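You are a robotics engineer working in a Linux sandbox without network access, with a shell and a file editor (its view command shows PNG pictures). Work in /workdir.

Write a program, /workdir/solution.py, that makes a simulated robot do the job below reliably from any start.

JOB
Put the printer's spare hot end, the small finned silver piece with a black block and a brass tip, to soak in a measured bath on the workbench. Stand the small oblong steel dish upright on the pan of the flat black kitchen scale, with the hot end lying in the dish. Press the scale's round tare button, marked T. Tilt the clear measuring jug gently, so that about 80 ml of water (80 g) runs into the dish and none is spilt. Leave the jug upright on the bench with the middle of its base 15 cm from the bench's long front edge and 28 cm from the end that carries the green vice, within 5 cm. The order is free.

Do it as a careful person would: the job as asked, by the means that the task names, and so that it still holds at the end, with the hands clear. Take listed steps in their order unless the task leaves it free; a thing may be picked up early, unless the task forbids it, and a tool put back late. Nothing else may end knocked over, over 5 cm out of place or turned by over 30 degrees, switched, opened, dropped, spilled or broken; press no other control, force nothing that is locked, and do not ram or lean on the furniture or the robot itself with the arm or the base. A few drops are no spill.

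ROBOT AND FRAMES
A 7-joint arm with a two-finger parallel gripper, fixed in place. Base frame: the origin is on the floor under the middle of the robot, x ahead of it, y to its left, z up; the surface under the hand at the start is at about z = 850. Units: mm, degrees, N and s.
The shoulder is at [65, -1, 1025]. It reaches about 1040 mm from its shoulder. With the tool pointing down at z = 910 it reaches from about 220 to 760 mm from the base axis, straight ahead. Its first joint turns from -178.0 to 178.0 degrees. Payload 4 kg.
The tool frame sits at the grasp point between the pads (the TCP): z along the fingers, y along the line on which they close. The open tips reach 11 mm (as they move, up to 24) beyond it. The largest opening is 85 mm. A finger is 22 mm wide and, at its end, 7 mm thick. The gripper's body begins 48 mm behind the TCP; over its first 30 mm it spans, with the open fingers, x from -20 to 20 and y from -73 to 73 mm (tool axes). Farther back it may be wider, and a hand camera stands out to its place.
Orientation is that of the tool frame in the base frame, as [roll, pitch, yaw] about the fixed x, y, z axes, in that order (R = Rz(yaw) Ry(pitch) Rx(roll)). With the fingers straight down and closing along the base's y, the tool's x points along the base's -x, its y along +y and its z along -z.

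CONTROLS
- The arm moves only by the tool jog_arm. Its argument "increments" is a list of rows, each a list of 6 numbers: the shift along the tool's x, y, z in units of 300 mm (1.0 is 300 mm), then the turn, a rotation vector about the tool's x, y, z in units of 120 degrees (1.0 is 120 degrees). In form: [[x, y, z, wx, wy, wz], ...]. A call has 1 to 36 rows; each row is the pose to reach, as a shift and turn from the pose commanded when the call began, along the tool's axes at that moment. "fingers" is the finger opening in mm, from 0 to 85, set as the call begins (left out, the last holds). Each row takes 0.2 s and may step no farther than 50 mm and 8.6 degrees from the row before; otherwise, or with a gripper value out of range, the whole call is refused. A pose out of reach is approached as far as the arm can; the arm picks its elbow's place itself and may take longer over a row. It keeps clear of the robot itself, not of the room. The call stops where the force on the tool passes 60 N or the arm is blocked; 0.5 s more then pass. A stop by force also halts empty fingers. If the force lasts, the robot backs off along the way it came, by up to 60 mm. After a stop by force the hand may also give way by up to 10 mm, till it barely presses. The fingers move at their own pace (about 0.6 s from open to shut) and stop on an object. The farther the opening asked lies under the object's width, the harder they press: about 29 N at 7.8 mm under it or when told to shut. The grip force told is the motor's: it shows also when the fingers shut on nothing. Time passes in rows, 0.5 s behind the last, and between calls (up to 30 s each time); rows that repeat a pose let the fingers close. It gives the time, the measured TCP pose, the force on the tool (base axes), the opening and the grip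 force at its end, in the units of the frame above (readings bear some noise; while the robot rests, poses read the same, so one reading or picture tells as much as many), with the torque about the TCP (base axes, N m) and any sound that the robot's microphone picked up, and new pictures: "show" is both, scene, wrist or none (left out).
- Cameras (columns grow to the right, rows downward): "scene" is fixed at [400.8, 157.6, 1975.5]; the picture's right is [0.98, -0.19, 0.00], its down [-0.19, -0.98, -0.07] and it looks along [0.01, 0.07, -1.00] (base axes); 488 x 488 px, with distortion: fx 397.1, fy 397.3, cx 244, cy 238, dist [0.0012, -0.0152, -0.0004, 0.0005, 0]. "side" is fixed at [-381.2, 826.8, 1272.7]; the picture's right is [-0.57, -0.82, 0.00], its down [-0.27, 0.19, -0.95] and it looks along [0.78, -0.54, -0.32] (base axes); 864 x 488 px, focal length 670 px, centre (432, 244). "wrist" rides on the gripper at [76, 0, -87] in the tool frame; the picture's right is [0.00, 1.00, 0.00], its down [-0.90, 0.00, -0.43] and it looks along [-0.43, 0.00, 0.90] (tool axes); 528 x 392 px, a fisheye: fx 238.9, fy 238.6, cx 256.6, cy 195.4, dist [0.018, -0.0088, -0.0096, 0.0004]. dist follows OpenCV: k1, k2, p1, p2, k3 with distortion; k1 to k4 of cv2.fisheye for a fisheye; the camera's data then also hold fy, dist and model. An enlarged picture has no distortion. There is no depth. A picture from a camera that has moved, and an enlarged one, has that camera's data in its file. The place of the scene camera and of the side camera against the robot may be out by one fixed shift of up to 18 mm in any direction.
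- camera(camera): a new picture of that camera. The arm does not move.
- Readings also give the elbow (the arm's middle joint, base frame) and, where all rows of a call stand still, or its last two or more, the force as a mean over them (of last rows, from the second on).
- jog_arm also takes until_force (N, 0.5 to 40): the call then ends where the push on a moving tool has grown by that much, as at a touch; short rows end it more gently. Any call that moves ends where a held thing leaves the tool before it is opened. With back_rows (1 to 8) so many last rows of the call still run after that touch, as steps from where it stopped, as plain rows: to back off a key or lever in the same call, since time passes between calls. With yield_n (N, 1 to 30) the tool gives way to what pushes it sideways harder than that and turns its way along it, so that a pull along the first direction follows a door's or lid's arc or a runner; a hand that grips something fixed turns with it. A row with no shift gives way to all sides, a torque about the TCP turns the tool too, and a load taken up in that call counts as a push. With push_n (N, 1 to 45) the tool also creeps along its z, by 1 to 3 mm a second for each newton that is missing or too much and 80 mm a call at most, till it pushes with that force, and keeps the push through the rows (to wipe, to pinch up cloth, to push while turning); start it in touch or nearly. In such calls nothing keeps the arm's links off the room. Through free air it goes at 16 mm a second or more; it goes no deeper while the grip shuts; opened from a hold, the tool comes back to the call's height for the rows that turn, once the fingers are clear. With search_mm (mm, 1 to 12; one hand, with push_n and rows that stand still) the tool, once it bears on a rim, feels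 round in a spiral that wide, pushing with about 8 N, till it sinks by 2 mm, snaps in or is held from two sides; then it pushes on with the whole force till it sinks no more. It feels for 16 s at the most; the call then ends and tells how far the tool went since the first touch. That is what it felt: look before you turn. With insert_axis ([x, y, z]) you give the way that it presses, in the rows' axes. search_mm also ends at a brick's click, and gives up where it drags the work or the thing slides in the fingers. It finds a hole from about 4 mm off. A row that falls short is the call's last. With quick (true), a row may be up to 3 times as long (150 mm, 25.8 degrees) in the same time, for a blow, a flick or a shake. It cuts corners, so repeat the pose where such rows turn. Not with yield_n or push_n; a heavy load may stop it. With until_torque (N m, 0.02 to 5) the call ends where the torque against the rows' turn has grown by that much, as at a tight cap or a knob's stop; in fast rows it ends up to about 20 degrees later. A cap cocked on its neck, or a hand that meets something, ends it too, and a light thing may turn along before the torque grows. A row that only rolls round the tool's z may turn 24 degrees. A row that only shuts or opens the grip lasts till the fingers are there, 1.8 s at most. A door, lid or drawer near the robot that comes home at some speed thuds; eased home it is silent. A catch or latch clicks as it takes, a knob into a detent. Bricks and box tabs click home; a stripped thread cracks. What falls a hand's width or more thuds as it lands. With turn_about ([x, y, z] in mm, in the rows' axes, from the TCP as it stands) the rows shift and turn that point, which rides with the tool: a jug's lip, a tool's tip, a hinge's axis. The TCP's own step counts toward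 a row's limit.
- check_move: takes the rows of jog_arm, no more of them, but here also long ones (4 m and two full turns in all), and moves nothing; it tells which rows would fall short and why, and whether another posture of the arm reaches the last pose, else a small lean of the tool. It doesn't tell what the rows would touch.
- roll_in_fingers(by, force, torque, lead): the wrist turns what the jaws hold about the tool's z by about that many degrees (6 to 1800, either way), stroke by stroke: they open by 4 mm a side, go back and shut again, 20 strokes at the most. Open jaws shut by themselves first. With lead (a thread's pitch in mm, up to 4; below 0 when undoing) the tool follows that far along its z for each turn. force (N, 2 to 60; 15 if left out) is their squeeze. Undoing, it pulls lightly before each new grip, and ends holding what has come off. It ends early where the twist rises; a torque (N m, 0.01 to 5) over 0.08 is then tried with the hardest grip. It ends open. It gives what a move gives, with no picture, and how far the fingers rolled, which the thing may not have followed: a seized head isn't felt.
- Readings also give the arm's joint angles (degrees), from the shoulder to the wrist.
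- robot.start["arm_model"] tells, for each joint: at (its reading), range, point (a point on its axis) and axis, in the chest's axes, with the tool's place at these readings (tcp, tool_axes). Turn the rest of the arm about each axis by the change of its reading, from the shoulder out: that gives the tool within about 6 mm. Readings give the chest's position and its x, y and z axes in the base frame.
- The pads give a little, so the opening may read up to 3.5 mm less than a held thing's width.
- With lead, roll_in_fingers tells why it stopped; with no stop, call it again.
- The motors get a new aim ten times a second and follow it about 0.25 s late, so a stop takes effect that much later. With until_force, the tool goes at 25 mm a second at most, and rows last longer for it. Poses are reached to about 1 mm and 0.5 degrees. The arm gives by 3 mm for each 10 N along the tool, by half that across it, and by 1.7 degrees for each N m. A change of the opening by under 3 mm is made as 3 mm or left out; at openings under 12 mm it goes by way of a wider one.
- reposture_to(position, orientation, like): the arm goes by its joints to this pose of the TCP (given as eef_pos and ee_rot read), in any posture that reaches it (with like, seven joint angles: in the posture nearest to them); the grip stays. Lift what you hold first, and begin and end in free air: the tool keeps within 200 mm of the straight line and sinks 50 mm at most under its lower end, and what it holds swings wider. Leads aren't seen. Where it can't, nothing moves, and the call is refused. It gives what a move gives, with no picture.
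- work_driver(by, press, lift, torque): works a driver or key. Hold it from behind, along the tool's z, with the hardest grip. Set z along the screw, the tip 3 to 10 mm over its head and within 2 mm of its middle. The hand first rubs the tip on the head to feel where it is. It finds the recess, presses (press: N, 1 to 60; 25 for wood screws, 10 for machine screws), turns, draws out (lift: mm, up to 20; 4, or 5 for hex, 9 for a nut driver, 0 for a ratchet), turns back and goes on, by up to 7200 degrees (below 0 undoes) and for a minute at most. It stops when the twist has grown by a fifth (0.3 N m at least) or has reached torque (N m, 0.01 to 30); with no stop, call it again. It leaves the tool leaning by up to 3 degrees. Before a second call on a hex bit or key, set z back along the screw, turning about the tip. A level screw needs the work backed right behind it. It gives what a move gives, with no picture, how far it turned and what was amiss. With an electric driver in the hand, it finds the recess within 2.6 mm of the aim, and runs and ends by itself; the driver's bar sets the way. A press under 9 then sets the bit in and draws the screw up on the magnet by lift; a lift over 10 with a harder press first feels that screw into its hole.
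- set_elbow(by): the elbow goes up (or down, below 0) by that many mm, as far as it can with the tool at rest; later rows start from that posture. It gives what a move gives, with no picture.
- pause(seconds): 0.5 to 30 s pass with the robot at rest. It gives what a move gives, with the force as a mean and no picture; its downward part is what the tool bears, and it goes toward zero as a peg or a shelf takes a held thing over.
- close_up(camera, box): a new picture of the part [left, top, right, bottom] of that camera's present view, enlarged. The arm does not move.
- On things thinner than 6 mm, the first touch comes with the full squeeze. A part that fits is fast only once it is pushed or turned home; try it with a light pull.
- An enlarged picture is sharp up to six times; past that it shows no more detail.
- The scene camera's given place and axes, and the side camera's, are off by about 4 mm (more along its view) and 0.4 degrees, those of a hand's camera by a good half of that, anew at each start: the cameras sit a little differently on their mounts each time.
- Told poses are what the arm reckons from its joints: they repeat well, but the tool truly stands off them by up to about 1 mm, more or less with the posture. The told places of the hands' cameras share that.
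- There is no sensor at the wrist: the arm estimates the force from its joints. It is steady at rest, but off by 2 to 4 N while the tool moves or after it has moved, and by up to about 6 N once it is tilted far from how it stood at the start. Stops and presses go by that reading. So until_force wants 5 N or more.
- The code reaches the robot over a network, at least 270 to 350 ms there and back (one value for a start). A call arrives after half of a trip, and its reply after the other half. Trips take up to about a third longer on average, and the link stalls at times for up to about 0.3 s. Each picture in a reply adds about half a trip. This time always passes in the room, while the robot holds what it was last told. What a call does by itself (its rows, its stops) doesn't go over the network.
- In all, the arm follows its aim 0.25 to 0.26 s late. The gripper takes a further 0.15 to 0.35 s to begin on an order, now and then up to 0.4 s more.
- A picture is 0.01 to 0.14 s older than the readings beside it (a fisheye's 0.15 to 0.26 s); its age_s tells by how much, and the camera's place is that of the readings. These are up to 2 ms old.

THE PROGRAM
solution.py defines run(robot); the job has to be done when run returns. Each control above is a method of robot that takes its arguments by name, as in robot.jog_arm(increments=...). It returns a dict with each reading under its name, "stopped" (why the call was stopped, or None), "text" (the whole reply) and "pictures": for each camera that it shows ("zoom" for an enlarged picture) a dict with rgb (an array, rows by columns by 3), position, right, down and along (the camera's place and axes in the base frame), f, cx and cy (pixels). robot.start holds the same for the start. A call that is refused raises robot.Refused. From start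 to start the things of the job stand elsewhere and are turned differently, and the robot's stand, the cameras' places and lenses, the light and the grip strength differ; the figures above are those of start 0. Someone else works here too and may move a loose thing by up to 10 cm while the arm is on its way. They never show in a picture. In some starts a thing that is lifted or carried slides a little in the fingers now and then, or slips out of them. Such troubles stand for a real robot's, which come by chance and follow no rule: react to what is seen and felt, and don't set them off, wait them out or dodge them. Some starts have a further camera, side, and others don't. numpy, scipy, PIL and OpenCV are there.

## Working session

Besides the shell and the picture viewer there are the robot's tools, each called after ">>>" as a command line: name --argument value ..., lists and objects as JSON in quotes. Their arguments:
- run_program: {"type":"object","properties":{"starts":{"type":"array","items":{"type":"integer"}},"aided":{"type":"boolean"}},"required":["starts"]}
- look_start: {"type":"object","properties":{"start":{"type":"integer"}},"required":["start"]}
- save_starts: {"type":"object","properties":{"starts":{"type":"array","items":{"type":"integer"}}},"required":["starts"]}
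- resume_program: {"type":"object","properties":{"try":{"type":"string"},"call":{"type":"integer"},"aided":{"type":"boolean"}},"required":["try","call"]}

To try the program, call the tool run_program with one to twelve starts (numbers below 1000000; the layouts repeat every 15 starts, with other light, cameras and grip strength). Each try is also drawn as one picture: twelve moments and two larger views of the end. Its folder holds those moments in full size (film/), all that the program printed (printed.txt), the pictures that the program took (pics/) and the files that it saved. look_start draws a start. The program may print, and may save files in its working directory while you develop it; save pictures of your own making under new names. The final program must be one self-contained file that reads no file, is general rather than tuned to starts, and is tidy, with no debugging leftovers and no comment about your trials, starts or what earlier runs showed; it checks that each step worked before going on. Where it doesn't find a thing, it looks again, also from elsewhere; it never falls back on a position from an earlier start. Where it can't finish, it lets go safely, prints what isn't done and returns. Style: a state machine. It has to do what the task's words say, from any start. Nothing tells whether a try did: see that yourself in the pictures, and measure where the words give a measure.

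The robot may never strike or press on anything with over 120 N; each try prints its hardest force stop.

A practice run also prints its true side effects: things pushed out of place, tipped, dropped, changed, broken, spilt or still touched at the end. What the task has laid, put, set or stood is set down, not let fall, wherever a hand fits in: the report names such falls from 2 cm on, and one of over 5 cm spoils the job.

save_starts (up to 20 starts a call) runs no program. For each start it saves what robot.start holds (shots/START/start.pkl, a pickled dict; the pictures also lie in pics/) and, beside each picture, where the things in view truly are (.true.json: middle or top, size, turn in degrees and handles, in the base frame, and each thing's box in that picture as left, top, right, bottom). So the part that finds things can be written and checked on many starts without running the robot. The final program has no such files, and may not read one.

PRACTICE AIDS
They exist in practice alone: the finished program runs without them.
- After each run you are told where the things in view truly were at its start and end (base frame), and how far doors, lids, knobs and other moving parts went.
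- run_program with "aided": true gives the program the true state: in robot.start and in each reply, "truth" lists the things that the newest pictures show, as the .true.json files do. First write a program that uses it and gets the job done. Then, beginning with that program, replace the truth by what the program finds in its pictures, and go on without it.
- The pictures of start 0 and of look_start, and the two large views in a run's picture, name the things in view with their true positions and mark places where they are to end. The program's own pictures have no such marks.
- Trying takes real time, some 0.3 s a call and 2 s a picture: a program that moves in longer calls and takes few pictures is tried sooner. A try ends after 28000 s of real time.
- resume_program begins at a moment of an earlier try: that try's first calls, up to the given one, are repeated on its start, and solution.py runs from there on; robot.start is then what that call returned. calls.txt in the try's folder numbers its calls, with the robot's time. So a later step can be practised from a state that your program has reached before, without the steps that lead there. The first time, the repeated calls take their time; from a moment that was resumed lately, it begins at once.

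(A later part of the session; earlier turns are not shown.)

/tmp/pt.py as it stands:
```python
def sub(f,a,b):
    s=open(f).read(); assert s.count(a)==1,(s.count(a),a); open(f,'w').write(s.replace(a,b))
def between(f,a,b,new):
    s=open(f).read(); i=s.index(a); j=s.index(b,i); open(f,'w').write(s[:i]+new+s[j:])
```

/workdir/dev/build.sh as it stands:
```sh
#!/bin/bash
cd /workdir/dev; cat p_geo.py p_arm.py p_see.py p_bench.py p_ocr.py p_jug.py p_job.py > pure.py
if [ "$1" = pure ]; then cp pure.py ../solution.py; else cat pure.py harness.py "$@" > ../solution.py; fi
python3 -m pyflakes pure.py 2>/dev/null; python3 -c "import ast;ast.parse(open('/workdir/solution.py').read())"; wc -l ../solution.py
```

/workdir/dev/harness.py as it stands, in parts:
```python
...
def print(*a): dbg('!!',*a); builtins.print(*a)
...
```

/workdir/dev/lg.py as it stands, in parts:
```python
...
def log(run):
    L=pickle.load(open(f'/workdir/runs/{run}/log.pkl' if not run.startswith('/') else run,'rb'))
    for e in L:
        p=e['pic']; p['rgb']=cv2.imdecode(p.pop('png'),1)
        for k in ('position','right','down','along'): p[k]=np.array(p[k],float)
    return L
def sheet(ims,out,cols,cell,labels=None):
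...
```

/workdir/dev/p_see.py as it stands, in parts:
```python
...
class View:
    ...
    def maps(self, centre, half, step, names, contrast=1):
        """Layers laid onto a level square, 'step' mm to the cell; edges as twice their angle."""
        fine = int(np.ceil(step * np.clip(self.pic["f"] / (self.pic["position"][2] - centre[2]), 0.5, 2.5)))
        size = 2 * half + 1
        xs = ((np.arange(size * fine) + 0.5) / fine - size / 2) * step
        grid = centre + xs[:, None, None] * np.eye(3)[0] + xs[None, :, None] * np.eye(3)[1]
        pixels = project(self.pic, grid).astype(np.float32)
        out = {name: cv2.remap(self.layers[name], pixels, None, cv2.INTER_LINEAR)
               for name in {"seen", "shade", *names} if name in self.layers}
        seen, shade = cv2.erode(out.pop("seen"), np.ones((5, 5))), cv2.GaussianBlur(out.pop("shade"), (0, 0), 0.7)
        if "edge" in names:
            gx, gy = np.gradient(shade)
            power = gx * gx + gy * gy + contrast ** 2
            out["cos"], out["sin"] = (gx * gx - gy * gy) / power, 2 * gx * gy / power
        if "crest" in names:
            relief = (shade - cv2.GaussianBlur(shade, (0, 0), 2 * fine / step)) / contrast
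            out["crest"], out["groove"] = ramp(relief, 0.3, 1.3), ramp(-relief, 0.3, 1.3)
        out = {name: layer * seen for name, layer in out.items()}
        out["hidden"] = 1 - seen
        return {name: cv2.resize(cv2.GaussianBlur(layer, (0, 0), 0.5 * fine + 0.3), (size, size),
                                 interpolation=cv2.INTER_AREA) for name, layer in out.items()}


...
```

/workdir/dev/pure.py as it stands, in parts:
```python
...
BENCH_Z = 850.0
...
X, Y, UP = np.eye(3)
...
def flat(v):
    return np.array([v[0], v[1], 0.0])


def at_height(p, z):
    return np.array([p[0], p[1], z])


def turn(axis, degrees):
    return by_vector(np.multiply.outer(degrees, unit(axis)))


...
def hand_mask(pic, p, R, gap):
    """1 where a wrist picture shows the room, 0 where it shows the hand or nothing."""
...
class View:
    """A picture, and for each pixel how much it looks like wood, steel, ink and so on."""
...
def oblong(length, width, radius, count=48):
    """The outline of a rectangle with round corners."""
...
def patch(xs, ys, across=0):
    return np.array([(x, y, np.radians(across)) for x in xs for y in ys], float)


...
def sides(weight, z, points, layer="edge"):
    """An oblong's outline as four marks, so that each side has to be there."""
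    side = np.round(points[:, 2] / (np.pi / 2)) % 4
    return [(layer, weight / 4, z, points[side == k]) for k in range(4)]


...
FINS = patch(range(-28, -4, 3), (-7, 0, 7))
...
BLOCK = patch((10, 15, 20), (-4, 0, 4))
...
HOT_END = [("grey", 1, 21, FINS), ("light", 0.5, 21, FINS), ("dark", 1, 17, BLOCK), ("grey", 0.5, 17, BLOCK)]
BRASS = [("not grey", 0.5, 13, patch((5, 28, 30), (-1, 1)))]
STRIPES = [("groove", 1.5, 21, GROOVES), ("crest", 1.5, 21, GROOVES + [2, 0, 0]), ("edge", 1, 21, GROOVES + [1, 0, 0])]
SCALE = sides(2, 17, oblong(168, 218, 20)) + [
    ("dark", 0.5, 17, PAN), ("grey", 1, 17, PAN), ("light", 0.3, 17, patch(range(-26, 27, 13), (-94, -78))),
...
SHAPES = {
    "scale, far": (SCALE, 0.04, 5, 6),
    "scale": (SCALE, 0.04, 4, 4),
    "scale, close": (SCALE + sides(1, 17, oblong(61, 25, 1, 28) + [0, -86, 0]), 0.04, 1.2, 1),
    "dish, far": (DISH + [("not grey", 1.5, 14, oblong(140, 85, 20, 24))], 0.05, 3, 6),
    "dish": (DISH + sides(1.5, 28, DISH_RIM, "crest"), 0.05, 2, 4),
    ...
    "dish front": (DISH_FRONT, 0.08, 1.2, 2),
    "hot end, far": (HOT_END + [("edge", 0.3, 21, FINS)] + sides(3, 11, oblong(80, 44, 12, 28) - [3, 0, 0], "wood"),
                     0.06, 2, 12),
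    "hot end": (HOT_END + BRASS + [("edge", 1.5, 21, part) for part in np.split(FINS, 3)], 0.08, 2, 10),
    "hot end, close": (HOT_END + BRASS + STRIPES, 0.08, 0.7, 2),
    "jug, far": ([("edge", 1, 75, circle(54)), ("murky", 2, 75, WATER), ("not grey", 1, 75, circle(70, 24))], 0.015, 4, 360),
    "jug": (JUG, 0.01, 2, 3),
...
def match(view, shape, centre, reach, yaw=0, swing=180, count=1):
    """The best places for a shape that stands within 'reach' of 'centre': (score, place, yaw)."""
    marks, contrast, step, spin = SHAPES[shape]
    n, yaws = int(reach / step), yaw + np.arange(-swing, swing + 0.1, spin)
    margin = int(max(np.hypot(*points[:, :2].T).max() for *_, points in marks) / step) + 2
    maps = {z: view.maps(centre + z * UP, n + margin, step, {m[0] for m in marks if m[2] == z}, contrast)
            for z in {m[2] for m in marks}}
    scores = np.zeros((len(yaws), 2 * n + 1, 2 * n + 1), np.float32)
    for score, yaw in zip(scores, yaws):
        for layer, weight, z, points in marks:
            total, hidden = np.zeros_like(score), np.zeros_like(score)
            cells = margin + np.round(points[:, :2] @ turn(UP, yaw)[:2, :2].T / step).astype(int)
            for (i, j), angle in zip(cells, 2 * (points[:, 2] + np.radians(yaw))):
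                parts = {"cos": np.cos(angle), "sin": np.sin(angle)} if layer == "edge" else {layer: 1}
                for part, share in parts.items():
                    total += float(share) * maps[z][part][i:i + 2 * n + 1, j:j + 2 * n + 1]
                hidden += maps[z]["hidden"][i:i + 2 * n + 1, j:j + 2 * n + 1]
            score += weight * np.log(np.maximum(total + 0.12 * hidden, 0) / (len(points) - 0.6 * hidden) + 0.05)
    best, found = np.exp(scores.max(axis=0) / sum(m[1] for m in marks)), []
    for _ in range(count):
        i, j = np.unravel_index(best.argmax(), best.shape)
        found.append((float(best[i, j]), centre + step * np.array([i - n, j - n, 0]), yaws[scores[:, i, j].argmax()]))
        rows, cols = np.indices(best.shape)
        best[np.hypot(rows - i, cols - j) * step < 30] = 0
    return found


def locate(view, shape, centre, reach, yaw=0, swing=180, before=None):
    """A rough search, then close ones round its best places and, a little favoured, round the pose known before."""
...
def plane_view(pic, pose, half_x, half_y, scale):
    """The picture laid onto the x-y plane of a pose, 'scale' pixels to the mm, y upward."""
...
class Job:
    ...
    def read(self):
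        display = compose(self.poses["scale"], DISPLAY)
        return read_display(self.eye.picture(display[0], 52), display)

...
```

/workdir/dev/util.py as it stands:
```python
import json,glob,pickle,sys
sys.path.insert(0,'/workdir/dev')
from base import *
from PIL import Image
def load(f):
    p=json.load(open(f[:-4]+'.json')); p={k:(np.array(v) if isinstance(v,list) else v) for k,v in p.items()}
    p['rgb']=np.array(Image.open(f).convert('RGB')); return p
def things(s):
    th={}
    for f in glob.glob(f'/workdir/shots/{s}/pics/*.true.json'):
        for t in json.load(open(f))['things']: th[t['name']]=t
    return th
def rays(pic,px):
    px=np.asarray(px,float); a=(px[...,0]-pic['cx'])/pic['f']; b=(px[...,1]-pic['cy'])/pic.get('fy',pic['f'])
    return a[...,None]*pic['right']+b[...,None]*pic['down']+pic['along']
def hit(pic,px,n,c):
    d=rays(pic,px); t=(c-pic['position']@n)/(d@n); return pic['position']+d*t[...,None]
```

>>> resume_program --try "027_start34" --call 122 --aided true

```text
start 34: the program ran to its end; ended at 426 s after 82 calls; force stops 0; side effects: none; picture: runs/033_start34/film.png
truly, at the start (base frame, mm): spare hot end middle [633.0, 232.0, 861.0], turned -105.0 degrees; steel dish middle [555.0, 138.0, 864.0], turned 164.0 degrees; kitchen scale tare button middle [277.0, 529.0, 869.0], slid to -0.0 (shut 0.0, open 2.0); measuring jug middle [757.0, 191.0, 922.0], turned -45.0 degrees; workbench top [474.0, 346.0, 850.0], turned -135.0 degrees; kitchen scale pan top [312.0, 641.0, 868.0], turned -45.0 degrees; nail brush middle [523.0, 297.0, 867.0], turned -53.0 degrees; blue circuit board middle [470.0, 414.0, 858.0], turned -125.0 degrees; small bolt middle [656.0, 151.0, 854.0], turned 65.0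 degrees; green battery cell middle [585.0, 362.0, 859.0], turned -130.0 degrees; green circuit board middle [417.0, 467.0, 858.0], turned -135.0 degrees; purple battery cell middle [620.0, 327.0, 859.0], turned -142.0 degrees
truly, at the end (base frame, mm): spare hot end middle [308.0, 657.0, 883.0], turned -46.0 degrees; steel dish middle [316.0, 651.0, 882.0], turned 136.0 degrees; kitchen scale tare button middle [277.0, 529.0, 869.0], slid to -0.0 (shut 0.0, open 2.0); measuring jug middle [689.0, -65.0, 922.0], turned -39.0 degrees; workbench top [474.0, 346.0, 850.0], turned -135.0 degrees; kitchen scale pan top [312.0, 641.0, 868.0], turned -45.0 degrees; paste dabber middle [203.0, 702.0, 875.0], turned -115.0 degrees; dryer dial middle [230.0, 767.0, 892.0], turned to 0.0 degrees (shut 0.0, open 270.0); kitchen scale middle [299.0, 629.0, 859.0], turned -45.0 degrees; sanding block middle [141.0, 742.0, 865.0], turned -135.0 degrees; dryer lid middle [288.0, 910.0, 951.0], turned to -0.0 degrees (shut 0.0, open 100.0); hot plate dial middle [459.0, 623.0, 880.0], turned to 0.0 degrees (shut 0.0, open 220.0); snapped print support middle [55.0, 748.0, 858.0], turned -67.0 degrees; half printed block middle [456.0, 555.0, 858.0], turned -108.0 degrees; filament dryer middle [283.0, 905.0, 897.0], turned -135.0 degrees; green circuit board middle [417.0, 467.0, 858.0], turned -135.0 degrees
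truly, parts that move: kitchen scale tare button slides from 0 (shut) to 2 (open) mm: -0 at the start, -0 to -0 on the way, -0 at the end; soldering dial turns from 0 (shut) to 220 (open) degrees: 0 at the start, 0 to 0 on the way, 0 at the end; hot plate dial turns from 0 (shut) to 220 (open) degrees: 0 at the start, 0 to 0 on the way, 0 at the end; dryer dial turns from 0 (shut) to 270 (open) degrees: 0 at the start, 0 to 0 on the way, 0 at the end; bath dial turns from 0 (shut) to 120 (open) degrees: 0 at the start, 0 to 0 on the way, 0 at the end; vice jaw slides from 0 (shut) to 80 (open) mm: -0 at the start, -0 to -0 on the way, -0 at the end; sprung charger contact slides from 0 (shut) to 5 (open) mm: -0 at the start, -0 to -0 on the way, -0 at the end; dryer lid turns from 0 (shut) to 100 (open) degrees: -0 at the start, -0 to -0 on the way, -0 at the end
Not done: the scale is not tared; the dish does not hold about 80 g of water; the jug is not standing at its place.
```

>>> resume_program --try "027_start39" --call 80 --aided true

```text
start 39: the program ran to its end; ended at 384 s after 107 calls; force stops 0; side effects: none; picture: runs/034_start39/film.png
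truly, at the start (base frame, mm): spare hot end middle [597.0, 197.0, 861.0], turned -105.0 degrees; steel dish middle [468.0, 134.0, 864.0], turned 122.0 degrees; kitchen scale tare button middle [242.0, 494.0, 869.0], slid to -0.0 (shut 0.0, open 2.0); measuring jug middle [721.0, 156.0, 922.0], turned -45.0 degrees; workbench top [438.0, 311.0, 850.0], turned -135.0 degrees; kitchen scale pan top [276.0, 606.0, 868.0], turned -45.0 degrees; nail brush middle [488.0, 262.0, 867.0], turned -53.0 degrees; blue circuit board middle [435.0, 378.0, 858.0], turned -125.0 degrees; green circuit board middle [382.0, 431.0, 858.0], turned -135.0 degrees; green battery cell middle [549.0, 327.0, 859.0], turned -130.0 degrees; cordless soldering iron middle [580.0, 524.0, 1029.0], turned -135.0 degrees; purple battery cell middle [584.0, 291.0, 859.0], turned -142.0 degrees; solder wire dispenser middle [529.0, 383.0, 858.0], turned -132.0 degrees
truly, at the end (base frame, mm): spare hot end middle [275.0, 612.0, 883.0], turned 135.0 degrees; steel dish middle [280.0, 610.0, 882.0], turned -46.0 degrees; kitchen scale tare button middle [242.0, 494.0, 869.0], slid to -0.0 (shut 0.0, open 2.0); measuring jug middle [721.0, 156.0, 922.0], turned -45.0 degrees; workbench top [438.0, 311.0, 850.0], turned -135.0 degrees; kitchen scale pan top [276.0, 606.0, 868.0], turned -45.0 degrees; kitchen scale middle [264.0, 593.0, 859.0], turned -45.0 degrees; paste dabber middle [167.0, 667.0, 875.0], turned -115.0 degrees; dryer dial middle [194.0, 732.0, 892.0], turned to 0.0 degrees (shut 0.0, open 270.0); sanding block middle [106.0, 707.0, 865.0], turned -135.0 degrees; hot plate dial middle [423.0, 588.0, 880.0], turned to 0.0 degrees (shut 0.0, open 220.0); green circuit board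 middle [382.0, 431.0, 858.0], turned -135.0 degrees; half printed block middle [421.0, 520.0, 858.0], turned -108.0 degrees; snapped print support middle [20.0, 713.0, 858.0], turned -67.0 degrees; cordless soldering iron middle [580.0, 524.0, 1029.0], turned -135.0 degrees; reflow hot plate middle [459.0, 672.0, 890.0], turned -135.0 degrees
truly, parts that move: kitchen scale tare button slides from 0 (shut) to 2 (open) mm: -0 at the start, -0 to -0 on the way, -0 at the end; bath dial turns from 0 (shut) to 120 (open) degrees: 0 at the start, 0 to 0 on the way, 0 at the end; soldering dial turns from 0 (shut) to 220 (open) degrees: 0 at the start, 0 to 0 on the way, 0 at the end; hot plate dial turns from 0 (shut) to 220 (open) degrees: 0 at the start, 0 to 0 on the way, 0 at the end; dryer dial turns from 0 (shut) to 270 (open) degrees: 0 at the start, 0 to 0 on the way, 0 at the end; sprung charger contact slides from 0 (shut) to 5 (open) mm: -0 at the start, -0 to -0 on the way, -0 at the end
Not done: the scale is not tared; the dish does not hold about 80 g of water; the jug is not standing at its place.
```

```bash
cd /workdir/dev; cat > v8.py <<'E'
from lg import *
import glob
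exec(open('pure.py').read())
ims=[];lb=[]
for r in ['029_start44']+[d.split('/')[-1] for d in sorted(glob.glob('../runs/03[34]*'))]:
    for e in log(r):
        t=e['truth'].get('spare hot end')
        if not t or t['tilt']<45 or not (e['tag'].endswith(('look_for','pick','pick/has_moved'))): continue
        if e['pic']['f']<1000 and e['tag'].endswith('look_for'): continue
        pose=(np.array(t['centre'])+10*UP,turn(UP,t['yaw']))
        ims.append(plane_view(e['pic'],pose,45,27,3)); lb.append(r[9:]+' '+e['tag'][:30])
sheet(ims,'m0.png',6,270,lb)
E
python3 v8.py
```

```text
(no output)
```

View /workdir/dev/m0.png

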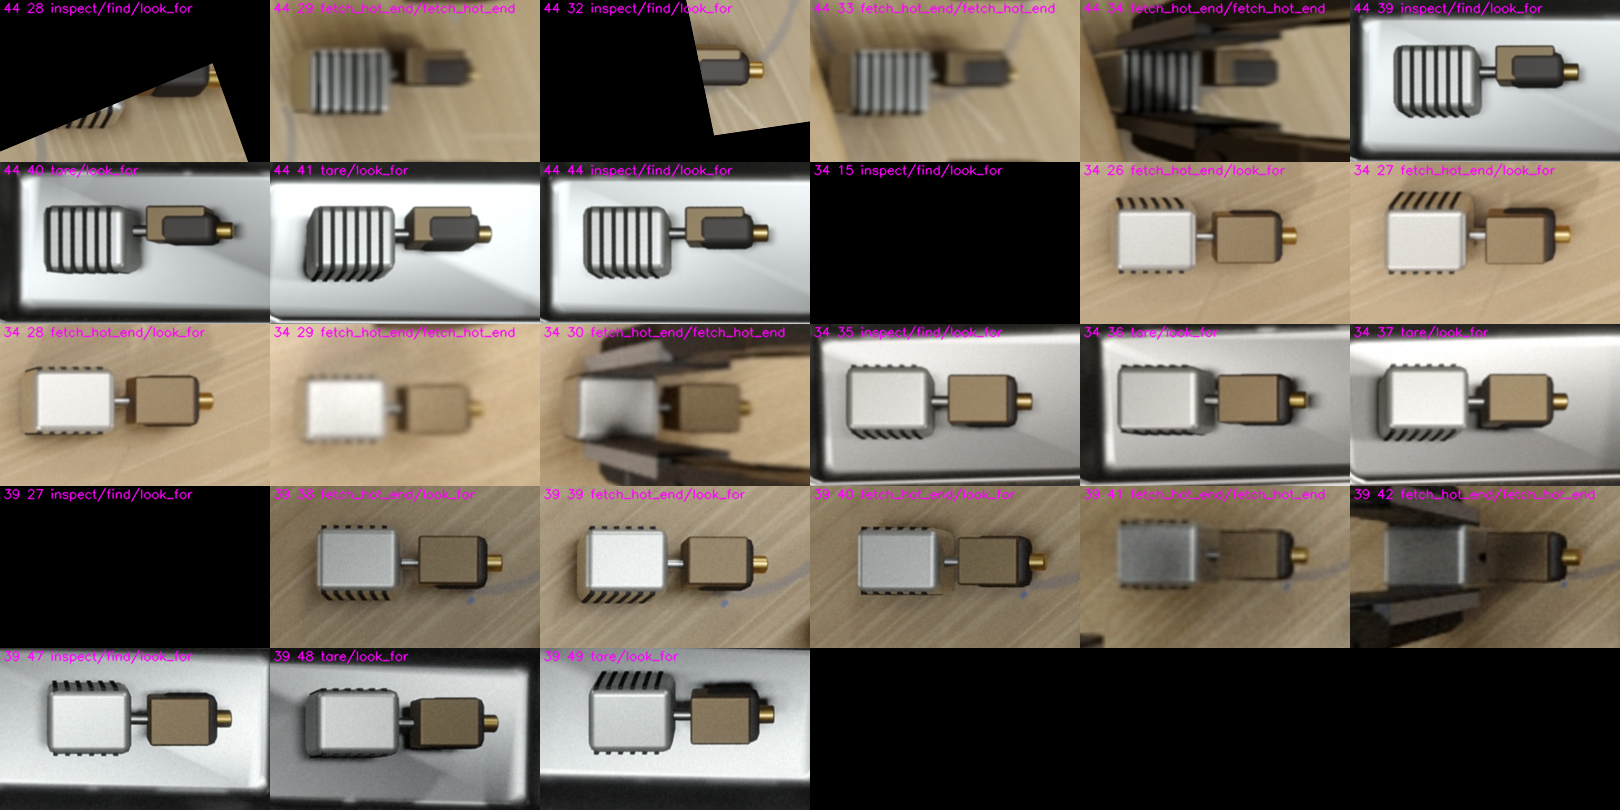

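```bash
cd /workdir/dev; sed -i 's/if "crest" in names:/if "crest" in names or "groove" in names:/' p_see.py; ./build.sh; time python3 t20.py
```

```text
1284 ../solution.py
start34 43 NEG 0.39
start34 44 NEG 0.43
start34 45 NEG 0.37
start34 47 NEG 0.37
start34 48 NEG 0.40
start34 49 NEG 0.37
start34 51 NEG 0.35
start34 52 NEG 0.38
start34 53 NEG 0.42
start34 56 NEG 0.35
start34 57 NEG 0.42
start39 26 NEG 0.40
start39 27 NEG 0.45
start39 28 NEG 0.37
start39 31 NEG 0.37
start39 32 NEG 0.37
start39 35 NEG 0.37
start39 36 NEG 0.37
start39 39 NEG 0.37
start34 10 NEG 0.36
start34 11 NEG 0.38
start34 12 NEG 0.41
start34 13 NEG 0.37
start34 14 NEG 0.38
start34 15 NEG 0.37
start39 10 NEG 0.38
start39 11 NEG 0.38
start39 12 NEG 0.41
start39 13 NEG 0.37
start39 14 NEG 0.36
start39 15 NEG 0.37
start39 16 NEG 0.40
start39 17 NEG 0.36
start39 18 NEG 0.45
start39 19 NEG 0.42
start39 20 NEG 0.39
start39 21 NEG 0.37
start39 22 NEG 0.39
start39 23 NEG 0.38
start39 24 NEG 0.37
start39 25 NEG 0.37
start39 26 NEG 0.39
start39 27 NEG 0.43
start34 3 far in=1 0.73 e2/-5 | 0.56 e38/175 | 0.44 e254/79
start34 5 far in=0 0.49 e449/7 | 0.46 e319/115 | 0.45 e30/-149
start34 7 far in=1 0.63 e4/-5 | 0.53 e39/175 | 0.47 e315/163
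start34 9 far in=0 0.52 e565/91 | 0.49 e551/-89 | 0.45 e467/151
start34 17 far in=0 0.49 e564/-161 | 0.48 e601/7 | 0.44 e571/-41
start34 19 far in=1 0.59 e5/-5 | 0.47 e38/175 | 0.45 e317/-5
start34 21 far in=1 0.65 e4/-5 | 0.53 e39/175 | 0.46 e321/127
start34 23 far in=1 0.67 e2/-5 | 0.58 e39/175 | 0.48 e318/115
start34 25 far in=1 0.55 e37/175 | 0.51 e12/-29 | 0.47 e358/67
start39 3 far in=1 0.71 e3/1 | 0.53 e38/-179 | 0.46 e334/-155
start39 5 far in=0 0.48 e358/-35 | 0.46 e612/37 | 0.45 e584/157
start39 7 far in=0 0.46 e612/13 | 0.45 e603/73 | 0.44 e660/133
start39 9 far in=0 0.45 e695/157 | 0.43 e741/61 | 0.43 e779/61
start39 29 far in=1 0.67 e1/1 | 0.53 e35/-179 | 0.47 e365/-23
start39 31 far in=1 0.65 e2/1 | 0.47 e606/49 | 0.47 e356/-47
start39 33 far in=0 0.45 e595/-47 | 0.45 e586/133 | 0.45 e506/-83
start39 35 far in=0 0.51 e712/109 | 0.46 e626/109 | 0.43 e667/133
start39 37 far in=0 0.43 e671/73 | 0.43 e1219/-35 | 0.43 e702/73
start34 29 has_moved z850 0.68 e1/0 | 0.43 e143/-96
start39 41 has_moved z850 0.64 e3/2 | 0.41 e123/116
start34 55 look_for z850 0.64 e2/4 | 0.35 e8/-4
start39 30 look_for z850 0.72 e5/0 | 0.36 e9/0
start39 34 look_for z850 0.73 e6/-2 | 0.41 e11/2
start39 38 look_for z850 0.75 e3/2 | 0.29 e19/-88
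start34 26 look_for z850 0.70 e1/2 | 0.38 e7/-2
start34 27 look_for z850 0.68 e1/0 | 0.40 e5/-4
start34 28 look_for z850 0.71 e1/0 | 0.29 e26/-92
start34 35 look_for z872 0.82 e3/-1 | 0.55 e24/1
start34 36 look_for z872 0.80 e2/-1 | 0.58 e23/-1
start34 37 look_for z872 0.78 e3/-1 | 0.57 e50/95
start39 38 look_for z850 0.73 e4/-2 | 0.41 e6/2
start39 39 look_for z850 0.73 e4/-2 | 0.37 e9/2
start39 40 look_for z850 0.74 e4/0 | 0.39 e11/4
start39 47 look_for z872 0.80 e4/2 | 0.56 e41/-90
start39 48 look_for z872 0.81 e5/0 | 0.59 e39/90
start39 49 look_for z872 0.78 e4/0 | 0.54 e45/-96
start34 30 pick z850 0.62 e1/1 | 0.41 e11/119
start39 42 pick z850 0.64 e6/-2 | 0.47 e12/-18
start34 46 wide 0.68 e2/-5 | 0.62 e2/-3
start34 50 wide 0.68 e2/-5 | 0.61 e2/-3
start34 54 wide 0.69 e3/-5 | 0.62 e2/-3
start39 29 wide 0.76 e3/1 | 0.66 e3/-5
start39 33 wide 0.71 e3/1 | 0.60 e3/-5
start39 37 wide 0.72 e4/1 | 0.62 e4/-5
start34 33 wide 0.43 e207/22 | 0.62 e2/6
start34 34 wide 0.43 e144/-170 | 0.58 e3/-4
start39 45 wide 0.42 e203/69 | 0.64 e4/5
start39 46 wide 0.43 e135/93 | 0.62 e4/5
real	0m41.677s
user	1m13.866s
sys	0m1.880s
```

```bash
cd /workdir/dev; cat > /tmp/s.sh <<'E'
X="$1" python3 t20.py > /tmp/o.txt; python3 - <<'F'
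import re
L=open('/tmp/o.txt').read().split('\n')
f=lambda k:sorted(float(re.search(r'(\d\.\d\d)',l).group(1)) for l in L if re.search(k,l))
print('NEG',f('NEG')[-3:],'far',f('far in=1'),'farneg',f('far in=0')[-2:],'near',f('has_moved'),'look',f('look_for')[:4],'pick',f('pick'))
print('wide',[l.split('| ')[1] for l in L if 'wide' in l])
F
E
sed -i 's/,0.06,2,12)/,CT,2,12)/; s/,0.06,2,10)/,CT,2,10)/; s/,0.06,0.7,2)/,CT,0.7,2)/; s/^exec(os.environ/CT=.06\nexec(os.environ/' t20.py
bash /tmp/s.sh "CT=.035"; bash /tmp/s.sh 'CT=.04;UPT=[("grey",2.5,21,FINS),("light",1,21,FINS),("not grey",1.5,20,BLOCK)]+SINK+sides(1,20,oblong(22,17,1,20)+[13,0,0])'; bash /tmp/s.sh 'CT=.03;UPT=[("grey",2.5,21,FINS),("light",0.5,21,FINS),("not grey",1.5,20,BLOCK)]+SINK+BL;CAP=[("groove",0.5,18,patch([24],(-6,-3,0,3,6)))]'
```

```text
NEG [0.46, 0.47, 0.47] far [0.59, 0.66, 0.69, 0.7, 0.72, 0.72, 0.74, 0.76, 0.79] farneg [0.53, 0.58] near [0.73, 0.78] look [0.7, 0.74, 0.77, 0.77] pick [0.69, 0.71]
wide ['0.69 e2/-3', '0.68 e2/-3', '0.69 e2/-3', '0.70 e3/-5', '0.64 e3/-5', '0.66 e4/-5', '0.67 e2/6', '0.64 e3/-4', '0.67 e4/5', '0.66 e4/5']
NEG [0.54, 0.59, 0.59] far [0.71, 0.72, 0.76, 0.78, 0.79, 0.8, 0.81, 0.82, 0.85] farneg [0.64, 0.69] near [0.78, 0.84] look [0.77, 0.8, 0.83, 0.83] pick [0.71, 0.77]
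wide ['0.77 e2/-3', '0.77 e2/-3', '0.78 e2/-3', '0.78 e3/-5', '0.75 e3/-5', '0.75 e4/-5', '0.77 e2/-4', '0.73 e2/-4', '0.76 e4/5', '0.75 e4/5']
NEG [0.55, 0.56, 0.56] far [0.64, 0.72, 0.74, 0.74, 0.76, 0.77, 0.79, 0.8, 0.83] farneg [0.59, 0.64] near [0.77, 0.83] look [0.74, 0.79, 0.81, 0.81] pick [0.73, 0.77]
wide ['0.75 e2/-3', '0.75 e2/-3', '0.76 e2/-3', '0.76 e3/-5', '0.70 e3/-5', '0.72 e4/-5', '0.74 e2/6', '0.71 e3/-4', '0.73 e4/5', '0.72 e4/5']
```

```bash
cd /workdir/dev; cat > /tmp/e.py <<'E'
exec(open('/tmp/pt.py').read())
S='p_see.py'
sub(S,'''SCALE = sides(2''','''ALONE = sides(3, 11, oblong(80, 44, 12, 28) - [3, 0, 0], "wood")
UPTURNED = [("grey", 1.7, 21, FINS), ("light", 0.5, 21, FINS), ("not grey", 1, 20, BLOCK),
            *sides(2, 21, oblong(26, 21, 2, 24) - [18, 0, 0]), *sides(1.5, 20, oblong(22, 17, 1, 20) + [13, 0, 0])]
SCALE = sides(2''')
between(S,'    "hot end, far":','    "hot end": (','''    "hot end, far": (HOT_END + ALONE + [("edge", 0.3, 21, FINS)], 0.06, 2, 12),
''')
sub(S,'''    "jug, far":''','''    "upturned hot end, far": (UPTURNED + ALONE, 0.04, 2, 12),
    "upturned hot end": (UPTURNED + BRASS, 0.03, 2, 10),
    "upturned hot end, close": (UPTURNED + BRASS + [("groove", 1, 18, patch([24], range(-6, 7, 3)))], 0.03, 0.7, 2),
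    "jug, far":''')
sub(S,'''    return found

''','''    if "upturned " + shape in SHAPES:
        found += match(view, "upturned " + shape, centre, reach, yaw, swing, count)
    return sorted(found, key=lambda fit: -fit[0])[:count]

''')
sub(S,'''    for score, yaw in zip(scores, yaws):''','''    for score, heading in zip(scores, yaws):''')
sub(S,'turn(UP, yaw)[:2, :2].T','turn(UP, heading)[:2, :2].T')
sub(S,'points[:, 2] + np.radians(yaw))','points[:, 2] + np.radians(heading))')
E
python3 /tmp/e.py; ./build.sh; cat > t21.py <<'E'
from lg import log
import sys,glob,pickle,os,re
from multiprocessing import Pool
exec(open('pure.py').read())
def one(d):
    r=d.split('/')[-1]; L=log(r); t=None; out=[]; far=[]; neg=[]; pos=[]
    tint=[e['tint'] for e in L if e['tint'] is not None][0]
    t0=[e['truth']['spare hot end'] for e in L if 'spare hot end' in e['truth']][0]; seen=set()
    for n,e in enumerate(L[:70]):
        pic=e['pic']; t=e['truth'].get('spare hot end',t); kind=e['tag'].split('/')[-1]
        if e['cam']=='scene' or kind not in('look_out','look_for','pick','has_moved'): continue
        v=View(pic,tint,hand_mask(pic,e['p'],e['R'],e['gap']))
        if kind=='look_out':
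            if pic.get('model')!='fisheye' and n<12: far+=[(f[0],s[:2],np.linalg.norm(flat(f[1]-t0['centre']))) for s in ('hot end, far','upturned hot end, far') for f in match(v,s,at_height(pic['position'],BENCH_Z),330,count=3)]
            continue
        if not t: continue
        c=np.array(t['centre'],float)-11*UP
        if kind=='look_for':
            a=pic['position']; m=a+pic['along']*(c[2]-a[2])/pic['along'][2]
            key=(round(m[0]/20),round(m[1]/20),round(pic['f']/200))
            if key in seen: continue
            seen.add(key)
            f=locate(v,'hot end',m,40 if pic['f']>1000 else 90); d=np.linalg.norm(flat(f[1]-c))
            if d>12: neg.append((round(f[0],2),n))
            else: pos.append(round(f[0],2))
        elif 'fetch_hot' in e['tag']:
            f=locate(v,'hot end',c,110 if kind!='pick' else 36); d=np.linalg.norm(flat(f[1]-c)); out.append('%.2f/%.0f'%(f[0],d))
    far=sorted({(round(a,2),round(c)) for a,b,c in far},reverse=True)
    return r,'true far',[a for a,c in far if c<25][:1],'false',[a for a,c in far if c>50][:3],'neg',sorted(neg)[-2:],'pos',min(pos,default=0),out
if __name__=='__main__':
    for o in Pool(2).imap(one,sorted(sum([glob.glob('/workdir/runs/'+a+'*') for a in sys.argv[1:]],[]))): print(*o)
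E
time timeout 570 python3 t21.py 027 028 033 034
```

```text
1291 ../solution.py
027_start2 true far [0.88] false [0.71, 0.71, 0.69] neg [(0.48, 18), (0.54, 24)] pos 0.68 ['0.76/3', '0.69/29', '0.81/8', '0.74/7', '0.82/9']
027_start22 true far [0.89] false [0.71, 0.71, 0.66] neg [(0.51, 34), (0.52, 16)] pos 0.73 ['0.82/4', '0.68/2']
027_start25 true far [0.8] false [0.7, 0.69, 0.66] neg [(0.51, 36), (0.51, 44)] pos 0.59 ['0.77/6', '0.77/3']
027_start31 true far [0.9] false [0.72, 0.71, 0.69] neg [(0.52, 30), (0.55, 47)] pos 0.69 ['0.72/9', '0.73/36', '0.80/4', '0.81/2']
027_start34 true far [0.73] false [0.75, 0.73, 0.71] neg [(0.53, 30), (0.57, 39)] pos 0.6 ['0.69/5', '0.53/24']
027_start36 true far [0.83] false [0.72, 0.72, 0.71] neg [(0.53, 31), (0.53, 39)] pos 0.67 ['0.75/1', '0.66/2']
027_start39 true far [0.92] false [0.71, 0.71, 0.7] neg [(0.49, 11), (0.54, 17)] pos 0.8 ['0.90/5', '0.85/5', '0.90/3', '0.82/3']
027_start41 true far [0.87] false [0.73, 0.7, 0.7] neg [(0.54, 11), (0.55, 25)] pos 0.76 ['0.87/4', '0.83/6']
027_start42 true far [0.87] false [0.7, 0.69, 0.65] neg [(0.54, 21), (0.57, 17)] pos 0.67 ['0.69/2', '0.63/28', '0.80/4', '0.68/3']
027_start44 true far [0.89] false [0.73, 0.7, 0.69] neg [(0.51, 50), (0.53, 24)] pos 0.68 ['0.80/2', '0.70/4']
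028_start45 true far [0.95] false [0.71, 0.69, 0.69] neg [(0.5, 11), (0.55, 17)] pos 0.55 ['0.87/1', '0.69/2']
028_start47 true far [0.89] false [0.71, 0.71, 0.7] neg [(0.48, 11), (0.52, 17)] pos 0.67 ['0.89/3']
028_start49 true far [0.85] false [0.75, 0.74, 0.72] neg [(0.6, 23), (0.6, 40)] pos 0.77 ['0.85/4', '0.70/6']
028_start53 true far [0.89] false [0.72, 0.71, 0.7] neg [(0.49, 12), (0.58, 17)] pos 0.74 ['0.82/1', '0.69/1']
033_start34 true far [0.78] false [0.73, 0.67, 0.65] neg [(0.49, 12), (0.5, 35)] pos 0.79 ['0.80/1', '0.74/2']
034_start39 true far [0.76] false [0.67, 0.67, 0.62] neg [(0.51, 10), (0.53, 11)] pos 0.8 ['0.75/3', '0.70/6']
real	3m22.550s
user	6m22.510s
sys	0m12.217s
```

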